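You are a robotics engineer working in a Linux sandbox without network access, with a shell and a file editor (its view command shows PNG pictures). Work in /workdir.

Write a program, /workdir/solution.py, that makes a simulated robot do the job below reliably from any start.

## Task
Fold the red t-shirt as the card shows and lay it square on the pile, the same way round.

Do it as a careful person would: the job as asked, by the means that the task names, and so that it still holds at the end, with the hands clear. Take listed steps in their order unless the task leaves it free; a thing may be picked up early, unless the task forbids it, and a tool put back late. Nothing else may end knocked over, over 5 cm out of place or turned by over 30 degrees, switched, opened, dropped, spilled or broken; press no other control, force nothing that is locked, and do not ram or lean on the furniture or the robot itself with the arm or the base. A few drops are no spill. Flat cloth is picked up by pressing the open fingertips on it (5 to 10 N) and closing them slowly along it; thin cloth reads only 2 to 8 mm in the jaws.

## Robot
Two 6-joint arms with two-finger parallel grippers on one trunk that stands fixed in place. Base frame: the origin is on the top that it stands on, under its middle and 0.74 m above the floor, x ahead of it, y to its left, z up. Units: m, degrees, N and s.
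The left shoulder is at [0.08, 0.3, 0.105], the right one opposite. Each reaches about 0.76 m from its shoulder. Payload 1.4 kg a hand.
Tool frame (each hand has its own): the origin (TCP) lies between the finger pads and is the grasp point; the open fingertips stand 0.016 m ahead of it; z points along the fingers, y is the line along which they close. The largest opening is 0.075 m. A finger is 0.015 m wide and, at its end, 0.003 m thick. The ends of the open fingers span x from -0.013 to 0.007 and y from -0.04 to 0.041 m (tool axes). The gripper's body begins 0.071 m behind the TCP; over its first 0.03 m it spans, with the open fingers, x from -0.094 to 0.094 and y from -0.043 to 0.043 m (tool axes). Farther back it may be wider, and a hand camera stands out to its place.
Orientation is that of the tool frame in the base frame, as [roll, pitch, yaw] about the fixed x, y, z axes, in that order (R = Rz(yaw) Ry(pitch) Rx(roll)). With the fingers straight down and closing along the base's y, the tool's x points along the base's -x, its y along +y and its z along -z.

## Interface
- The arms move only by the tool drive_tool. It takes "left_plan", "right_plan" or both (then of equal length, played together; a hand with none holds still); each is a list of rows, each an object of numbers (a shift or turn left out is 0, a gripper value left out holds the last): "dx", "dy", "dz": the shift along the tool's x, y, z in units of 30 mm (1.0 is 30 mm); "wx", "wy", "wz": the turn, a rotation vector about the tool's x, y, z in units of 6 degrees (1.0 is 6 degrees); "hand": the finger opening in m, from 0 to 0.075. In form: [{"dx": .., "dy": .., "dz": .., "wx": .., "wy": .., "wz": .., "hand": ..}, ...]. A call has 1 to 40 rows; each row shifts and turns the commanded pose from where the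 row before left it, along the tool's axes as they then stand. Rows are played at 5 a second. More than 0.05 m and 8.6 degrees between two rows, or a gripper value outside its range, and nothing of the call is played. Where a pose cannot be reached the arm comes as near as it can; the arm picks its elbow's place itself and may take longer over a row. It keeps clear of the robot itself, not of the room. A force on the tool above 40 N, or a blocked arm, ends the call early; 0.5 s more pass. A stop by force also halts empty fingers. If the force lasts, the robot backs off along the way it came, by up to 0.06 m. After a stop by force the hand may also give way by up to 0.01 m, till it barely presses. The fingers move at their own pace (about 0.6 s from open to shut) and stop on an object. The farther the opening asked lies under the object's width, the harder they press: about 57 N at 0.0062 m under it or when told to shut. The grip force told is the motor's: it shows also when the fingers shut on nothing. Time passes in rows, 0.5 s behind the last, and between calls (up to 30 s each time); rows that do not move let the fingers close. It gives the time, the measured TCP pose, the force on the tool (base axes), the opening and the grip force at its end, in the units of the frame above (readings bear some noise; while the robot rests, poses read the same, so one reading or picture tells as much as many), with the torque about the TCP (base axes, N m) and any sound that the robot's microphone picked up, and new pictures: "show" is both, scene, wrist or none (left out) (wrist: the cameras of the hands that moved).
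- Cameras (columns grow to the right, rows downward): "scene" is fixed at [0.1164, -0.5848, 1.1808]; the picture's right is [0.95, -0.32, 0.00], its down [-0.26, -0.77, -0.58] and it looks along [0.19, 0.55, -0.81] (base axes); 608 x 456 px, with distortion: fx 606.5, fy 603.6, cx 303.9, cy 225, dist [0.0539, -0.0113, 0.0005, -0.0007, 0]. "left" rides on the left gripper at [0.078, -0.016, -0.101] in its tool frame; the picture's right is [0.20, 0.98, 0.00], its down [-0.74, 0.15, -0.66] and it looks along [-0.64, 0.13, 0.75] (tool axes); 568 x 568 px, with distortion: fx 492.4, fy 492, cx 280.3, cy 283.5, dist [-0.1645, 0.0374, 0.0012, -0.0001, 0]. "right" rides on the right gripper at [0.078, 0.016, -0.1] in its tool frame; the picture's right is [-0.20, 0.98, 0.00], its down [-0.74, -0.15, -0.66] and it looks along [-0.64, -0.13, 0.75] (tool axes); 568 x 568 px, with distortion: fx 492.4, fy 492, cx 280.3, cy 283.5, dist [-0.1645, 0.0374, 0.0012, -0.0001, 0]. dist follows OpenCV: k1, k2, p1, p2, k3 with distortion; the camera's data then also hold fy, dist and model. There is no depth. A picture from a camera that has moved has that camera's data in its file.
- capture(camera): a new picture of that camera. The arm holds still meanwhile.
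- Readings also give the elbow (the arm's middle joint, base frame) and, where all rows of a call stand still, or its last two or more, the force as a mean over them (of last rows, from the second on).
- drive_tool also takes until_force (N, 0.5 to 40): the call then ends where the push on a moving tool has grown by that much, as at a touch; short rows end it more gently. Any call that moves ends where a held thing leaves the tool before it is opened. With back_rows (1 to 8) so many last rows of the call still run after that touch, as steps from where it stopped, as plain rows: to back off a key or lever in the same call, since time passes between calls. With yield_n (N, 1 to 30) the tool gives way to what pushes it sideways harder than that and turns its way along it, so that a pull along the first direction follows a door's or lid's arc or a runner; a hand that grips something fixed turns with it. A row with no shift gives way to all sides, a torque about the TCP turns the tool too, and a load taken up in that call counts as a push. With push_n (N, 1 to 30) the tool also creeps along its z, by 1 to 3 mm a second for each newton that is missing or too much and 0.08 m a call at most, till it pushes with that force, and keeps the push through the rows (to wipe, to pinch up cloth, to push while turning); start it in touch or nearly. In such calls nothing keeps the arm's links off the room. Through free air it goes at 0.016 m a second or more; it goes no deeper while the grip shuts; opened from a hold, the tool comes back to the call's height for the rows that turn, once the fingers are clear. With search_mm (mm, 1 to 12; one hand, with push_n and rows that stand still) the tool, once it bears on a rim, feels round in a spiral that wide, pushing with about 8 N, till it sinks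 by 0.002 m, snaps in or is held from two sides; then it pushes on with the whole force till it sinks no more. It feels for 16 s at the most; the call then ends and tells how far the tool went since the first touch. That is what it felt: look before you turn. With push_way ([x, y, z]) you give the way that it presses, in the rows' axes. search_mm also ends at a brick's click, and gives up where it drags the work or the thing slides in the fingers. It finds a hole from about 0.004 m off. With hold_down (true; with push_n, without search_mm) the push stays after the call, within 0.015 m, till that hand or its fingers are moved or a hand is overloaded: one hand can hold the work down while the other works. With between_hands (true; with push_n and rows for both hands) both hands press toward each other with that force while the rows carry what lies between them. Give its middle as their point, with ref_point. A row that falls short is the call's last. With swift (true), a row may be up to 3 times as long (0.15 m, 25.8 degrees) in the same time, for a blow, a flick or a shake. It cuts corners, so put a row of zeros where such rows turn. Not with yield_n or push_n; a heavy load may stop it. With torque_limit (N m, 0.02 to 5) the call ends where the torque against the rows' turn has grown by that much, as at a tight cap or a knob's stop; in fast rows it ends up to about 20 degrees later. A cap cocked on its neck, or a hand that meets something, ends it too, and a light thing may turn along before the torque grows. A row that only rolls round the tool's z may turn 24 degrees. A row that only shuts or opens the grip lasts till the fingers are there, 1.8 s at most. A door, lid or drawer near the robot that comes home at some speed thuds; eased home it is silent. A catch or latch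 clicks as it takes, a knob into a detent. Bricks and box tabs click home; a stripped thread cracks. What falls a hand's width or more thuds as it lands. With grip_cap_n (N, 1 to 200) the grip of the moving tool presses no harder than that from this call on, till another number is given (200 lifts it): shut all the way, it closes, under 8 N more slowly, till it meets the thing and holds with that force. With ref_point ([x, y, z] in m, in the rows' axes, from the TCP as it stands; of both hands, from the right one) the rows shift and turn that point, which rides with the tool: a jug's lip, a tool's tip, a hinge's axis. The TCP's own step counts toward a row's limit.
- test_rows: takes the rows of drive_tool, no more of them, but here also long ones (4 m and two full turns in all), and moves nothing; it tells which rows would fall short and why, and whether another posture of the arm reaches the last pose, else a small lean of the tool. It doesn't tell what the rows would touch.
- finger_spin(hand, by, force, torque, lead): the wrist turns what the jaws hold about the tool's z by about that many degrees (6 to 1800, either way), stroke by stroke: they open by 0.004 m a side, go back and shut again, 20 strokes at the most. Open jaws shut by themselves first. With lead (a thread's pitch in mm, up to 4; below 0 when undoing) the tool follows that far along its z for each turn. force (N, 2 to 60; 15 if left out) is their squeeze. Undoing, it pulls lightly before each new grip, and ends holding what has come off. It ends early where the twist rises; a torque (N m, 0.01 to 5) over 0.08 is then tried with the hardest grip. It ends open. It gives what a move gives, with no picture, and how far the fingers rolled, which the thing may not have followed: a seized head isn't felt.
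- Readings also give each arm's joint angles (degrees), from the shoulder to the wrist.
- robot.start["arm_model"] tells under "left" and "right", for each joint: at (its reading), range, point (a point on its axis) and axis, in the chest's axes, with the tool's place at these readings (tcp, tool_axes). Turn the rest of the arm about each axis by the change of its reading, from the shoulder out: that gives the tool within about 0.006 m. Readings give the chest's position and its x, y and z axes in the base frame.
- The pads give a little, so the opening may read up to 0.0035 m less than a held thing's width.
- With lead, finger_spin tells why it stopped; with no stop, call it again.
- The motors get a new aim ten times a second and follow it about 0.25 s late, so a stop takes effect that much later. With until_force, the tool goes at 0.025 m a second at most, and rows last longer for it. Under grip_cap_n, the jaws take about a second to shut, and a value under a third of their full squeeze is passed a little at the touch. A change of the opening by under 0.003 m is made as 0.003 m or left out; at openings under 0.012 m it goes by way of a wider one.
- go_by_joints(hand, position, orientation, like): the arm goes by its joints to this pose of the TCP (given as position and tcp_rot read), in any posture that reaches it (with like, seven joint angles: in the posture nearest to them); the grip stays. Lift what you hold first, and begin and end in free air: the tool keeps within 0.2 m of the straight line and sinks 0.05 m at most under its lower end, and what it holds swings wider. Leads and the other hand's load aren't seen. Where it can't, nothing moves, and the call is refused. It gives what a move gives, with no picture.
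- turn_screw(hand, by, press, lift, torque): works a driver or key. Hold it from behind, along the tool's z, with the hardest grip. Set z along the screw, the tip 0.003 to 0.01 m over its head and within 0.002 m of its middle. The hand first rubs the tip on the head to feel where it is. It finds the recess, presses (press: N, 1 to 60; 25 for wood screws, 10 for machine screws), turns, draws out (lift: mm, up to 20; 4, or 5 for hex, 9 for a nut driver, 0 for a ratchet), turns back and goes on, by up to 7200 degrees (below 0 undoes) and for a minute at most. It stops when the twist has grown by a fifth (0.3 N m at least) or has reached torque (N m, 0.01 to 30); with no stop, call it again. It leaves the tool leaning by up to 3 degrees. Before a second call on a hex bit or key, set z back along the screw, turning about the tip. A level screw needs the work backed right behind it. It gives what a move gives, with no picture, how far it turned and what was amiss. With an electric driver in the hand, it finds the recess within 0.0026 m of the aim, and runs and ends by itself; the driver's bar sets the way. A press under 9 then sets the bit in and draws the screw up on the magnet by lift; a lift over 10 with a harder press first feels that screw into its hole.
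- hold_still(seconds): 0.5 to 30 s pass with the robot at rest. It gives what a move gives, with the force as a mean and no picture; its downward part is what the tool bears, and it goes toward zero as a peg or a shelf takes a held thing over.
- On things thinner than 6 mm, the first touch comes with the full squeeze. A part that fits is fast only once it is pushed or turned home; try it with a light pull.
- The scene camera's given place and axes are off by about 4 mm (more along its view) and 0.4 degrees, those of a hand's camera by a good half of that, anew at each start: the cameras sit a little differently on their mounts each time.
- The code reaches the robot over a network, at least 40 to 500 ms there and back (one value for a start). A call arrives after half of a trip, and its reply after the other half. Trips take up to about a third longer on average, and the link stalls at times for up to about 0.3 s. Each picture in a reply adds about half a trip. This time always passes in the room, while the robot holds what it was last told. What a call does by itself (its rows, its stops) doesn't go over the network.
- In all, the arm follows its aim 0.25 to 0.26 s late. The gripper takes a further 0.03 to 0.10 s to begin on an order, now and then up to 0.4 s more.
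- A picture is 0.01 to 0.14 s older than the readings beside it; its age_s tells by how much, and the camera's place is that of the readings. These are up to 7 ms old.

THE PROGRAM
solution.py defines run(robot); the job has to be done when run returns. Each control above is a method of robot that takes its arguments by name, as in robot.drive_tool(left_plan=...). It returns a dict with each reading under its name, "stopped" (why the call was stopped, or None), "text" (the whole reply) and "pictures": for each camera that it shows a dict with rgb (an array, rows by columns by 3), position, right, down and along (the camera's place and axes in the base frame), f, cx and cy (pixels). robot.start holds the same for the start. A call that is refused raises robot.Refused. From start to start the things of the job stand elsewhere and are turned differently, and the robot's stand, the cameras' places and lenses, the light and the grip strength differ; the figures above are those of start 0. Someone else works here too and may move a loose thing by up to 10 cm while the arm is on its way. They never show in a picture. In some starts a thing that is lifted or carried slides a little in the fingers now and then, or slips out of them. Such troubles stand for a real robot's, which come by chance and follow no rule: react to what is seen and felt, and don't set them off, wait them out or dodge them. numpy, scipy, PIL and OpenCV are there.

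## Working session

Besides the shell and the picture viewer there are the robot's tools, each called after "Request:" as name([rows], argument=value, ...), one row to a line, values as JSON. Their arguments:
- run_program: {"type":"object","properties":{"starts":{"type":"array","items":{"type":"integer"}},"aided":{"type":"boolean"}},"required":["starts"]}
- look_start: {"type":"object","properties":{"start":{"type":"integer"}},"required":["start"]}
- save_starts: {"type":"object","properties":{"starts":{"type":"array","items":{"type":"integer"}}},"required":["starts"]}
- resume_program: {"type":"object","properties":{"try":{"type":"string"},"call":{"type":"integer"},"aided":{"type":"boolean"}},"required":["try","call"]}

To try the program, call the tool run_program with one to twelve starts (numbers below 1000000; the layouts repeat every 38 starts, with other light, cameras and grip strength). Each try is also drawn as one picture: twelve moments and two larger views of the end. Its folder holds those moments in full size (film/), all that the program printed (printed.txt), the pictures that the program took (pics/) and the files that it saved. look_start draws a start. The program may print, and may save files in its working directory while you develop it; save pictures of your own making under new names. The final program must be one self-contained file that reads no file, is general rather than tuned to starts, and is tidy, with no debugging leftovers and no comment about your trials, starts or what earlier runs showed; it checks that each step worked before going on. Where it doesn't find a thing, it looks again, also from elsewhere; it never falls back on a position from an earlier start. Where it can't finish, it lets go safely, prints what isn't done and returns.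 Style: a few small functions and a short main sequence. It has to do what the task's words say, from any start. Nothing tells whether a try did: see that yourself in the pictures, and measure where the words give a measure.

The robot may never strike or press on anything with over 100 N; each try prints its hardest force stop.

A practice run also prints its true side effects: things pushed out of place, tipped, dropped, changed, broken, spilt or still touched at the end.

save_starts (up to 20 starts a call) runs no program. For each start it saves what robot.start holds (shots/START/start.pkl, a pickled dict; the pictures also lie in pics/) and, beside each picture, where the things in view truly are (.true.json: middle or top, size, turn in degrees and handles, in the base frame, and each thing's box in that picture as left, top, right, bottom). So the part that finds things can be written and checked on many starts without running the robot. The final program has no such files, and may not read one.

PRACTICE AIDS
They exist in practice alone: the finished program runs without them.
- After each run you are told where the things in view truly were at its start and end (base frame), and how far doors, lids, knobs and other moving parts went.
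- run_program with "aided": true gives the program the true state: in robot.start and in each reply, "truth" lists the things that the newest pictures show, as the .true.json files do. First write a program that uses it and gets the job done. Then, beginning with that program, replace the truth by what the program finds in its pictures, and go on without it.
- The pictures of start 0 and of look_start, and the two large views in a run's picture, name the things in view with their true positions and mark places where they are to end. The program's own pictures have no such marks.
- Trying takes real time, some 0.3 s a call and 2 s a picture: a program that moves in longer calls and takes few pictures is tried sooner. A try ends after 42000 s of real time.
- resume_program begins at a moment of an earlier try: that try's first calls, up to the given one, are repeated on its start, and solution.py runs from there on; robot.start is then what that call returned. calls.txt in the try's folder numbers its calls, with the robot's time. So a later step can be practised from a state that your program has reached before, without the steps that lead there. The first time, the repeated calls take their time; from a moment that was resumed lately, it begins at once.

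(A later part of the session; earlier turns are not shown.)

View /workdir/tmp/t.png

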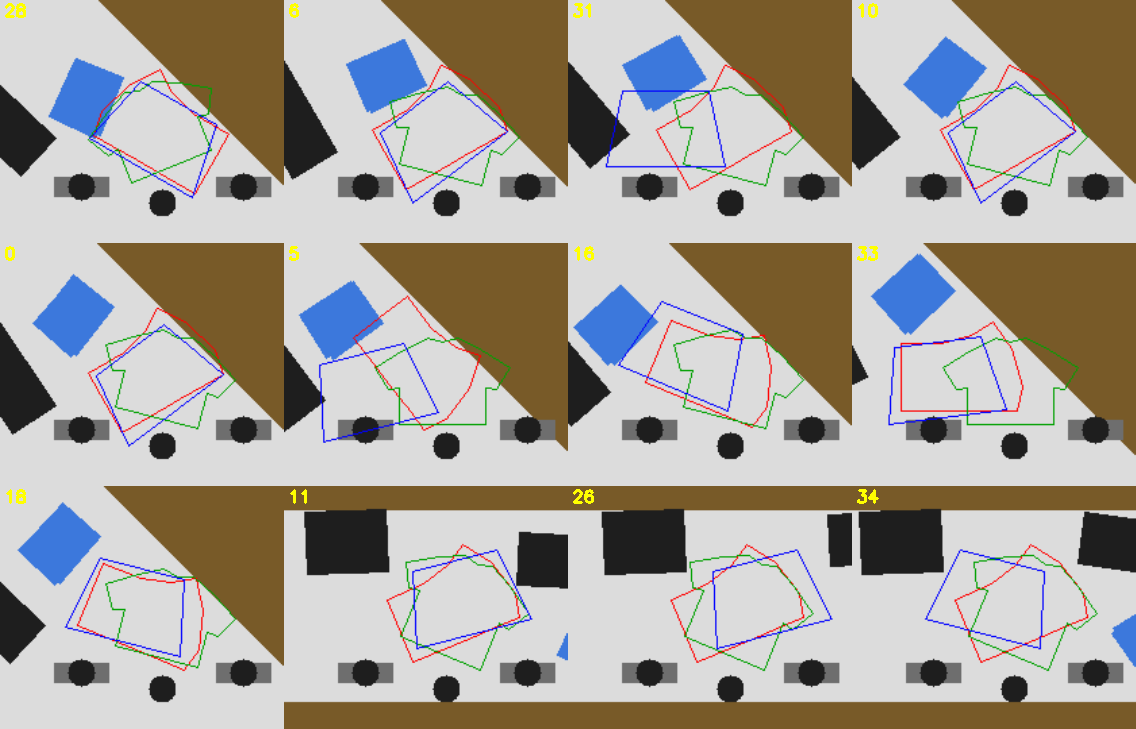

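```bash
cd /workdir/dev; ls -la; wc -l *.py; cat k3.py; cat lib.py
```

```text
total 228
drwxr-xr-x 4 agent agent  4096 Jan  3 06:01 .
drwxr-xr-x 8 agent agent  4096 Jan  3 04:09 ..
-rw-r--r-- 1 agent agent  1211 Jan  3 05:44 E3.py
drwxr-xr-x 2 agent agent  4096 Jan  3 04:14 __pycache__
-rw-r--r-- 1 agent agent  1790 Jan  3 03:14 c10.py
-rw-r--r-- 1 agent agent  1755 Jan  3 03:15 c11.py
-rw-r--r-- 1 agent agent  1167 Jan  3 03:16 c12.py
-rw-r--r-- 1 agent agent   927 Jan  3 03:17 c13.py
-rw-r--r-- 1 agent agent  2514 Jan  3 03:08 c4.py
-rw-r--r-- 1 agent agent  3231 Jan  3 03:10 c5.py
-rw-r--r-- 1 agent agent  1598 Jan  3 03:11 c6.py
-rw-r--r-- 1 agent agent  1106 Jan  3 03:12 c7.py
-rw-r--r-- 1 agent agent  1227 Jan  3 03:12 c8.py
-rw-r--r-- 1 agent agent  2752 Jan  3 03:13 c9.py
-rw-r--r-- 1 agent agent  2023 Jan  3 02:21 cal.py
-rw-r--r-- 1 agent agent  1944 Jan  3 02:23 cal2.py
-rw-r--r-- 1 agent agent  1920 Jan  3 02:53 cal3.py
-rw-r--r-- 1 agent agent  2453 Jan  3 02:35 col.py
-rw-r--r-- 1 agent agent   866 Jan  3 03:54 edges.py
-rw-r--r-- 1 agent agent   980 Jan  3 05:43 ev.py
-rw-r--r-- 1 agent agent  2103 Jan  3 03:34 ex.py
-rw-r--r-- 1 agent agent  2361 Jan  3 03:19 fake.py
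-rw-r--r-- 1 agent agent   681 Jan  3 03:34 fk2.py
-rw-r--r-- 1 agent agent  1594 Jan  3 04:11 fk3.py
-rw-r--r-- 1 agent agent   477 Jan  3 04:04 hf.py
-rw-r--r-- 1 agent agent  7636 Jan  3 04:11 job.py
-rw-r--r-- 1 agent agent  2859 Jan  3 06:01 k3.py
-rw-r--r-- 1 agent agent  1864 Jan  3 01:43 kin.py
-rw-r--r-- 1 agent agent  1170 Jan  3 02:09 kin2.py
-rw-r--r-- 1 agent agent   576 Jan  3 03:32 lay.py
-rw-r--r-- 1 agent agent 11051 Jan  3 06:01 lib.py
-rw-r--r-- 1 agent agent   567 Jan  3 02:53 lv.py
-rw-r--r-- 1 agent agent  4516 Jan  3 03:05 m3.py
-rw-r--r-- 1 agent agent  4252 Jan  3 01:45 mot.py
-rw-r--r-- 1 agent agent  4329 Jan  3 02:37 mot2.py
drwxr-xr-x 2 agent agent  4096 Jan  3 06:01 old1
-rw-r--r-- 1 agent agent  2924 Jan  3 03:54 place.py
-rw-r--r-- 1 agent agent  8284 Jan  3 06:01 plan.py
-rw-r--r-- 1 agent agent  1314 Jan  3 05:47 pr.py
-rw-r--r-- 1 agent agent  1898 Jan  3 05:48 pr2.py
-rw-r--r-- 1 agent agent   780 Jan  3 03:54 rm.py
-rw-r--r-- 1 agent agent   577 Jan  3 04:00 rz.py
-rw-r--r-- 1 agent agent  3237 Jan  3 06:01 see.py
-rw-r--r-- 1 agent agent   349 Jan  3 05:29 sq.py
-rw-r--r-- 1 agent agent  1844 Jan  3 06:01 sv.py
-rw-r--r-- 1 agent agent   893 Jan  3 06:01 tp.py
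-rw-r--r-- 1 agent agent  2238 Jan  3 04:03 troom.py
-rw-r--r-- 1 agent agent  1405 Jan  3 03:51 tv.py
-rw-r--r-- 1 agent agent  1662 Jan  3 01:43 util.py
    18 E3.py
    28 c10.py
    29 c11.py
    24 c12.py
    17 c13.py
    38 c4.py
    49 c5.py
    24 c6.py
    20 c7.py
    20 c8.py
    46 c9.py
    37 cal.py
    34 cal2.py
    30 cal3.py
    42 col.py
    16 edges.py
    13 ev.py
    38 ex.py
    39 fake.py
    10 fk2.py
    29 fk3.py
    10 hf.py
    99 job.py
    49 k3.py
    37 kin.py
    19 kin2.py
    13 lay.py
   162 lib.py
     9 lv.py
    69 m3.py
    73 mot.py
    67 mot2.py
    40 place.py
   118 plan.py
    17 pr.py
    34 pr2.py
    14 rm.py
    12 rz.py
    46 see.py
     8 sq.py
    28 sv.py
    12 tp.py
    30 troom.py
    23 tv.py
    32 util.py
  1622 total
import numpy as np, cv2, time
from scipy.spatial.transform import Rotation as Rot
HANDS=('left','right'); SIDE={'left':1,'right':-1}
BASE={h:np.array([0.06,0.3*SIDE[h],0.105]) for h in HANDS}
LOW=np.array([-145,-42,14,-88,-88,-118.]);HIGH=np.array([145,118,175,88,88,118.])
UP=np.array([0,0,1.]); TIP=np.array([-0.003,0,0.016])
def dot(a,b): return (a*b).sum(-1)
def unit(v): return v/np.maximum(np.linalg.norm(v,axis=-1,keepdims=True),1e-9)
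def heading(a): return np.stack([np.cos(a),np.sin(a),np.zeros_like(a,float)],-1)
def turn(axis,deg):
    v=np.asarray(axis)*np.radians(deg)[...,None]
    return Rot.from_rotvec(v.reshape(-1,3)).as_matrix().reshape(v.shape[:-1]+(3,3))
def tool(yaw,tilt=0,lean=0):
    return turn(UP,yaw)@turn([0,-1,0],tilt)@turn([1,0,0],lean)@np.diag([-1.,1,-1])
def chain(h,q):
    a,q2,q3,q4,b,q6=np.moveaxis(np.radians(q),-1,0)[...,None]
    r,t=heading(a[...,0]),heading(a[...,0]+np.pi/2)
    d=lambda f:np.sin(f)*r+np.cos(f)*UP
    phi=q2+q3+q4
    s=BASE[h]+0.02*r;e=s+0.264*d(q2);f=e+0.2522*d(q2+q3-np.radians(13.76));w=f+0.075*d(phi)
    z=np.cos(b)*d(phi)+np.sin(b)*t;n=d(phi+np.pi/2)
    x=np.cos(q6)*n+np.sin(q6)*np.cross(z,n)
    return w+0.181*z+0.041*x,np.stack([x,np.cross(z,x),z],-1),(s,e,f,w,n,t)
def fk(h,q): return chain(h,q)[:2]
def ik(h,tip,R,off=0):
    x,z=R[...,0],R[...,2]
    w=tip-0.181*z-0.041*x-BASE[h]
    a=np.arctan2(w[...,1],w[...,0]);r,t=heading(a),heading(a+np.pi/2)
    phi=(np.arctan2(dot(z,r),z[...,2])+0.4*np.pi)%(2*np.pi)-0.4*np.pi
    n=np.cos(phi)[...,None]*r-np.sin(phi)[...,None]*UP
    u=dot(w,r)-0.02-0.075*np.sin(phi);v=w[...,2]-0.075*np.cos(phi)
    e=np.arccos(np.clip((u*u+v*v-0.264**2-0.2522**2)/(2*0.264*0.2522),-1,1))
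    q2=np.arctan2(u,v)-np.arctan2(0.2522*np.sin(e),0.264+0.2522*np.cos(e));q3=e+np.radians(13.76)
    q=np.degrees(np.stack([a,q2,q3,phi-q2-q3,np.arcsin(np.clip(dot(z,t),-1,1)),np.arctan2(dot(np.cross(n,x),z),dot(n,x))],-1))
    return q,np.minimum(np.minimum(q-off-LOW,HIGH-q+off).min(-1),(0.5162-np.hypot(u,v))*500)
TILTS=np.array(sorted(np.arange(-40,125,1.),key=abs))
def reach(h,tip,R,off=0):
    out=tip-BASE[h]
    q,m=ik(h,tip,turn(unit(np.cross(out,UP)),TILTS)@R,off)
    k=np.argmax(np.minimum(m,4)); return q[k],m[k]
def az(h,p): return np.degrees(np.arctan2(p[1]-BASE[h][1],p[0]-BASE[h][0]))
def qread(h,r):
    j=np.array(r[h+'_joint angles'])[[0,1,3,4,5,6]]-[0,0,0,0,90,0];s=SIDE[h]
    return j*[-s,1,1,1,s,-s]
if __name__=='__main__':
    import kin2
    q=np.array([10,20,80,50,20,30.]);p,R=kin2.fk('left',q);print(p+R@TIP,fk('left',q)[0],ik('left',*fk('left',q)),np.abs(tool(20,30,10)-kin2.tool(20,30,10)).max())
    j=[1,2,0,3,4,80,7];print(kin2.qread('right',j),qread('right',{'right_joint angles':j}),kin2.qread('left',j),qread('left',{'left_joint angles':j}))
    t=time.time();print(reach('left',np.array([.6,.3,0]),tool(0)),time.time()-t)
from k3 import *
import os,pickle
DEAD=np.array([0.4,0.9,0.6,0.6,0.55,0.45]); PLAY=np.array([0.14,0.03,0.03,0.05,0.07,0.11]); STIFF=np.array([80,80,80,30,10,10.])
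KNOWN={h+'_'+k for h in HANDS for k in ('position','tcp_rot','contact_force','mean force','ft_torque','opening','grasp_force','joint angles','elbow')}|{'time_s','chest position','chest axes'}
def mirror(h,q): g=SIDE[h]; return np.array(q,float)*[g,1,1,1,g,g]
VIEWS=[[22,-15,88,76,-45,-110],[-5,-5,85,72,-45,-110],[-12,-25,95,78,-45,-110],[-19,3,85,66,-27,-80],[0,-15,83,78,-59,-100]]
PARK={h:np.array([0,-35,110,75,0,0.]) for h in HANDS}
def thing(r,n='red t-shirt'): return next((t for t in r['truth'] if t['name']==n),None)
def start_no(): return int(os.getcwd().split('start')[-1].split('_')[0])
def angle(R,S): return np.degrees(Rot.from_matrix(np.swapaxes(R,-1,-2)@S).magnitude())
def bearing(v): return np.degrees(np.arctan2(v[1],v[0]))
def levers(h,q,back=0.):
    p,R,(s,e,f,w,n,t)=chain(h,q);z=R[...,2];c=p-back*z
    return np.stack([dot(np.cross(c-o,-UP),a) for o,a in ((s,UP),(s,t),(e,t),(f,t),(w,-n),(w,z))],-1)
def sag(h,q):
    p,R,(s,e,f,w,n,t)=chain(h,q);c=w+0.06*R[...,2];d=np.zeros(q.shape)
    L=lambda o,a:dot(np.cross(c-o,-UP),a)
    d[...,1]=1.8*L(s,t)*np.sin(np.radians(q[...,0]))**2;d[...,3]=3.6*L(f,t);d[...,4]=-10.8*L(w,n)
    return d
PRIOR=np.array([.5,.15,.15,3,2,3]+[.25]*3+[.0015]*3+[.008,.008,1e-5])
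def posed(h,q,x): p,R=fk(h,q+x[:6]+sag(h,q)); return p+x[12:],R
def rays(c,uv):
    K=np.array([[c['f'],0,c['cx']],[0,c['fy'],c['cy']],[0,0,1]])
    x=cv2.undistortPointsIter(uv.reshape(-1,1,2).astype(np.float64),K,np.array(c['dist']),None,None,(3,20,1e-9)).reshape(-1,2)
    return np.c_[x,np.ones(len(x))]
def largest(mask):
    n,lab,st,_=cv2.connectedComponentsWithStats(mask.astype(np.uint8));return lab==1+st[1:,4].argmax() if n>1 else mask
def unhidden(views):
    b=np.percentile([cv2.blur(v['rgb'],(5,5)).max(2) for v in views],85,axis=0)
    return cv2.dilate(np.maximum.accumulate(largest(b<0.6*np.median(b[:280])),0).astype(np.uint8),np.ones((13,13)))==0
def feats(c):
    g=cv2.createCLAHE(3,(6,6)).apply(cv2.GaussianBlur(c['rgb'][...,0],(0,0),0.8))
    k,d=cv2.SIFT_create(1500,contrastThreshold=0.012).detectAndCompute(g,255*c['free'].astype(np.uint8))
    return rays(c,np.array([a.pt for a in k])),np.sqrt(d/d.sum(1,keepdims=True))
def matches(V):
    F=[feats(v) for v in V];M=[]
    for i in range(len(V)):
        for j in range(i):
            S=F[i][1]@F[j][1].T;k=S.argmax(1);two=np.partition(S,-2,1)[:,-2:];ok=((1-two[:,1])<0.6*(1-two[:,0]))&(S.argmax(0)[k]==np.arange(len(k)))
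            a,b=F[i][0][ok],F[j][0][k[ok]];mv=np.linalg.norm(a-b,axis=1)>0.01;a,b=a[mv],b[mv]
            if len(a)<12: continue
            k=cv2.findEssentialMat(a[:,:2],b[:,:2],np.eye(3),cv2.RANSAC,0.999,0.002)[1].ravel()>0
            if k.sum()>=12 and k.mean()>0.5: M+=[(i,j,a[s],b[s]) for s in np.random.default_rng(0).permutation(np.nonzero(k)[0])[:50]]
    return [np.array(x) for x in zip(*M)]
def place(v,x):
    p,R=posed(v['hand'],v['q'],x); return p+R@(v['mount']+x[9:12]),R@v['axes']@turn(x[6:9],1)
def fit(V):
    I,J,a,b=matches(V)
    def res(y):
        x=dict(zip(HANDS,y.reshape(2,-1)*PRIOR));P,A=map(np.array,zip(*[place(v,x[v['hand']]) for v in V]))
        t=unit(P[J]-P[I]);u=np.einsum('nij,nj->ni',A[I],a);w=np.einsum('nij,nj->ni',A[J],b);na,nb=np.cross(t,u),np.cross(t,w)
        return dot(na,w)/np.sqrt(dot(na,na)+dot(nb,nb)+1e-4)*490
    y=np.zeros(2*len(PRIOR));E=np.eye(len(y))
    for it in range(10):
        r=res(y);w=0.4/np.sqrt(1+(r/max(0.5,8/2**it))**2);D=np.array([(res(y+1e-3*e)-r)*w/1e-3 for e in E])
        y-=np.linalg.solve(D@D.T+E,D@(r*w)+y)
    print('fit',len(r),np.median(np.abs(r)).round(2))
    return dict(zip(HANDS,y.reshape(2,-1)*PRIOR))
class Arms:
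    def __init__(s,robot):
        s.r=robot; s.last=robot.start; s.q={}; s.sent={}; s.way={}; s.goal={}; s.log=[]; s.free={}; s.quiet=False; s.x={h:np.zeros(15) for h in HANDS}; s.push={h:0 for h in HANDS}
        for h in HANDS: s.sync(h)
    def state(s): return {k:pickle.loads(pickle.dumps(getattr(s,k))) for k in ('q','sent','way','goal','x','push')}|{'free':s.free}
    def meas(s,h): return qread(h,s.last)-PLAY*s.way[h]
    def tip(s,h): return posed(h,s.meas(h),s.x[h])[0]
    def aim(s,h): return posed(h,s.q[h],s.x[h])
    def sync(s,h):
        s.q[h]=qread(h,s.last); s.sent[h]=fk(h,s.q[h]); s.way[h]=np.zeros(6); s.goal[h]=s.aim(h); s.push[h]=0
    def solve(s,h,p,R):
        q,m=reach(h,p-s.x[h][12:],R,s.x[h][:6]); return q-s.x[h][:6]-sag(h,q),m
    def view(s,h):
        c=s.last['pictures'][h]; p,R=fk(h,qread(h,s.last))
        return s.placed({**c,'hand':h,'free':s.free.get(h),'q':s.meas(h),'mount':R.T@(c['position']-p),'axes':R.T@np.array([c['right'],c['down'],c['along']]).T})
    def placed(s,v):
        p,A=place(v,s.x[v['hand']]); return {**v,'position':p,'right':A[:,0],'down':A[:,1],'along':A[:,2]}
    def note(s,tag,used,t,N=''):
        r=dict(s.last); r['pictures']={h:s.view(h) if h in HANDS else c for h,c in r['pictures'].items()}; s.log.append((tag,r,s.state()))
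        notes=[l for l in s.last['text'].split('\n') if l.split(':')[0].strip() not in KNOWN and 'joints allow' not in l and 'so far' not in l and 'stops so far' not in l and l]
        if not s.quiet or notes:
            print('%d %-7s t=%.1f real=%.0f %s'%(len(s.log),tag,s.last['time_s'],time.time()-t,N),*['%s%s e%s F%s o%s'%(h[0],np.round(s.aim(h)[0]*1000).astype(int).tolist(),np.round((s.tip(h)-s.aim(h)[0])*1000).astype(int).tolist(),np.round(s.last[h+'_contact_force']).astype(int).tolist(),s.last[h+'_opening']) for h in sorted(used)],*[n[:200] for n in notes],flush=True)
    def save(s): pickle.dump(s.log,open('log.pkl','wb'))
    def path(s,h,goal):
        q0=s.q[h]
        if not isinstance(goal,tuple):
            s.goal[h]=posed(h,goal,s.x[h]); return lambda f:q0+(goal-q0)*f
        p0,R0=s.aim(h); p=np.array([a if b is None else b for a,b in zip(p0,goal[0])]); R=s.goal[h][1] if goal[1] is None else goal[1]
        s.goal[h]=(p,R); q,m=s.solve(h,p,R)
        if m<1: print('UNREACHABLE',h,p.round(3),m)
        w=Rot.from_matrix(posed(h,q,s.x[h])[1]@R0.T).as_rotvec(degrees=True)
        return lambda f:s.solve(h,p0+(p-p0)*f,turn(w,f)@R0)[0]
    def go(s,*steps,tag='',show='none',**kw):
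        rows={h:[] for h in HANDS}; used=set(); swift=False
        for st in steps:
            path={h:s.path(h,st[h]) for h in HANDS if h in st}; size=0
            used|={h for h in HANDS if h in st or h[0]+'o' in st}
            for h in path:
                p,R=fk(h,np.array([path[h](f) for f in np.linspace(0,1,7)]))
                size=max(size,30*np.linalg.norm(np.diff(p,axis=0),axis=1).max()/st.get('v',0.25),30*angle(R[:-1],R[1:]).max()/st.get('w',80))
            n=st.get('n') or max(1,int(np.ceil(size-1e-6)))
            for i in range(n):
                for h in HANDS:
                    if h in path:
                        q=path[h]((i+1)/n); s.way[h]=np.clip(s.way[h]+(q-s.q[h])/0.7,-1,1); s.q[h]=q; s.push[h]+=(st.get('press',0)-s.push[h])/(n-i)
                    aim=s.q[h]+DEAD*s.way[h]+np.degrees(s.push[h]*levers(h,s.q[h])/STIFF)
                    (p,R),(p2,S)=s.sent[h],fk(h,aim); s.sent[h]=(p2,S)
                    d=R.T@(p2-S@TIP-p+R@TIP); w=Rot.from_matrix(R.T@S).as_rotvec(degrees=True)
                    swift|=bool(np.linalg.norm(d)>0.0495 or np.linalg.norm(w)>8.5)
                    row=dict(zip(('dx','dy','dz','wx','wy','wz'),map(float,np.r_[d/0.03,w/6])))
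                    if h[0]+'o' in st and i==0: row['hand']=float(st[h[0]+'o'])
                    rows[h].append(row)
        N=len(rows['left']); t=time.time()
        if swift: kw['swift']=True
        for k in range(0,N,40):
            s.last=s.r.drive_tool(**{h+'_plan':rows[h][k:k+40] for h in used},show=show if k+40>=N else 'none',**kw)
            short=s.last['stopped'] or 'out of reach' in s.last['text']
            if short: break
        s.note(tag,used,t,'rows=%d%s'%(N,'S'*swift))
        if short:
            for h in used: s.sync(h)
        return s.last
def calibrate(A,c):
    V=[];A.quiet=True
    for h in HANDS:
        g=SIDE[h];Q=[mirror(h,q) for q in VIEWS]
        for da,z,d,tl in ((-70,.2,.07,0),(-35,.15,.08,-10),(0,.2,.10,0),(35,.15,.08,-10),(70,.2,.07,0),(30,.2,.15,20),(-30,.2,.15,20)):
            p=c*[1,1,0]-d*heading(np.radians(az(h,c)+g*da))+UP*z
            p[0]=max(p[0],0.19); p[1]=g*np.clip(g*p[1],-0.15,0.27)
            Q.append(reach(h,p,tool(az(h,p)+np.clip(bearing(c-p)-az(h,p),-80,80),tl))[0])
        for q in Q: A.go({h:q},tag='cal',show='wrist');V.append(A.view(h))
        A.go({h:PARK[h]},tag='park');A.free[h]=unhidden(V[-len(Q):])
    V=[{**v,'free':A.free[v['hand']]} for v in V];A.x=fit(V);A.quiet=False
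    return [A.placed(v) for v in V]
HAND=np.array([(0,y,-.016,.015) for y in(-.025,.025)]+[(-.007,y,-.056,.025) for y in(-.025,.025)]+[(x,y,-.101,.02) for x in(-.075,-.027,.023,.081) for y in(-.025,.025)]+[(.085,0,-.121,.03),(-.041,0,-.141,.035),(-.041,0,-.181,.035)])
RADII=np.array([.02,.02,.027,.027]+[.02]*4+[.016]*4+[.025,.033,.037,.04,.035,.05,.042,.04,.04,.042,.056,.04,.04,.042,.055,.045])
def balls(h,q):
    p,R,(s,e,f,w,n,t)=chain(h,q)
    arm=[w-0.065*n,w-0.05*n+(f-w)*2/3]+[f+(e-f)*a for a in(0,.2,.4,.6,.8,1)]+[s+(e-s)*a for a in(.75,.5,.25,0)]+[BASE[h]-0.06*UP+0*s]
    return np.concatenate([p[...,None,:]+HAND[:,:3]@np.swapaxes(R,-1,-2),np.stack(arm,-2)],-2)
def gap(a,b):
    a,b=a[...,:26,:],b[...,:26,:];d=dot(a,a)[...,None]+dot(b,b)[...,None,:]-2*a@np.swapaxes(b,-1,-2)
    return (np.sqrt(np.abs(d))-RADII[:26,None]-RADII[:26]).min((-1,-2))
def selfgap(b):
    x,y,z=b[...,0],np.abs(b[...,1]),b[...,2];hand=(...,slice(15))
    pole=(np.minimum(np.hypot(x,y)-0.016,np.sqrt(x*x+y*y+(z-0.02)**2)-0.066)-RADII).min(-1)
    plate=(np.sqrt((x-0.06)**2+(y-np.clip(y,0.23,0.37))**2+z*z)-0.056-RADII)[hand].min(-1)
    own=(np.linalg.norm(b[...,:15,None,:]-b[...,None,-5:,:],axis=-1)-RADII[:15,None]-RADII[-5:]).min((-1,-2))
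    return np.minimum(np.minimum(pole,plate),own)
def grips(h,p,want,slack=45):
    d,t=np.meshgrid(np.arange(-slack,slack+1,7.5),np.arange(-42,43,6.));d=np.r_[d.ravel(),d.ravel()];t=np.r_[t.ravel(),t.ravel()]
    yaw=want+d+180*(np.arange(len(d))>=len(d)/2);R=tool(yaw,t);q,m=ik(h,p,R);q2,m2=ik(h,p+0.04*UP,R)
    cost=(d/25)**2+(t/25)**2+(q[:,5]/100)**2;B=balls(h,q)
    k=np.argsort(cost);k=k[((m>9)&(m2>5)&(selfgap(B)>0.005))[k]]
    return R[k],B[k],cost[k]
def grip_pair(P,want,slack=45):
    (Ra,Ba,ca),(Rb,Bb,cb)=[[x[:60] for x in grips(h,P[h],want[h],slack)] for h in HANDS]
    c=ca[:,None]+cb+np.maximum(0.02-gap(Ba[:,None],Bb[None]),0)*400
    i,j=np.unravel_index(c.argmin(),c.shape);return dict(left=Ra[i],right=Rb[j])
def resume(robot,run):
    A=Arms(robot);L=pickle.load(open(f'/workdir/runs/{run}/log.pkl','rb'))
    e=min(L,key=lambda l:abs(l[1]['time_s']-robot.start['time_s']));print('resumed at',e[0],e[1]['time_s'],robot.start['time_s'])
    for k,v in e[2].items(): setattr(A,k,v)
    return A
```

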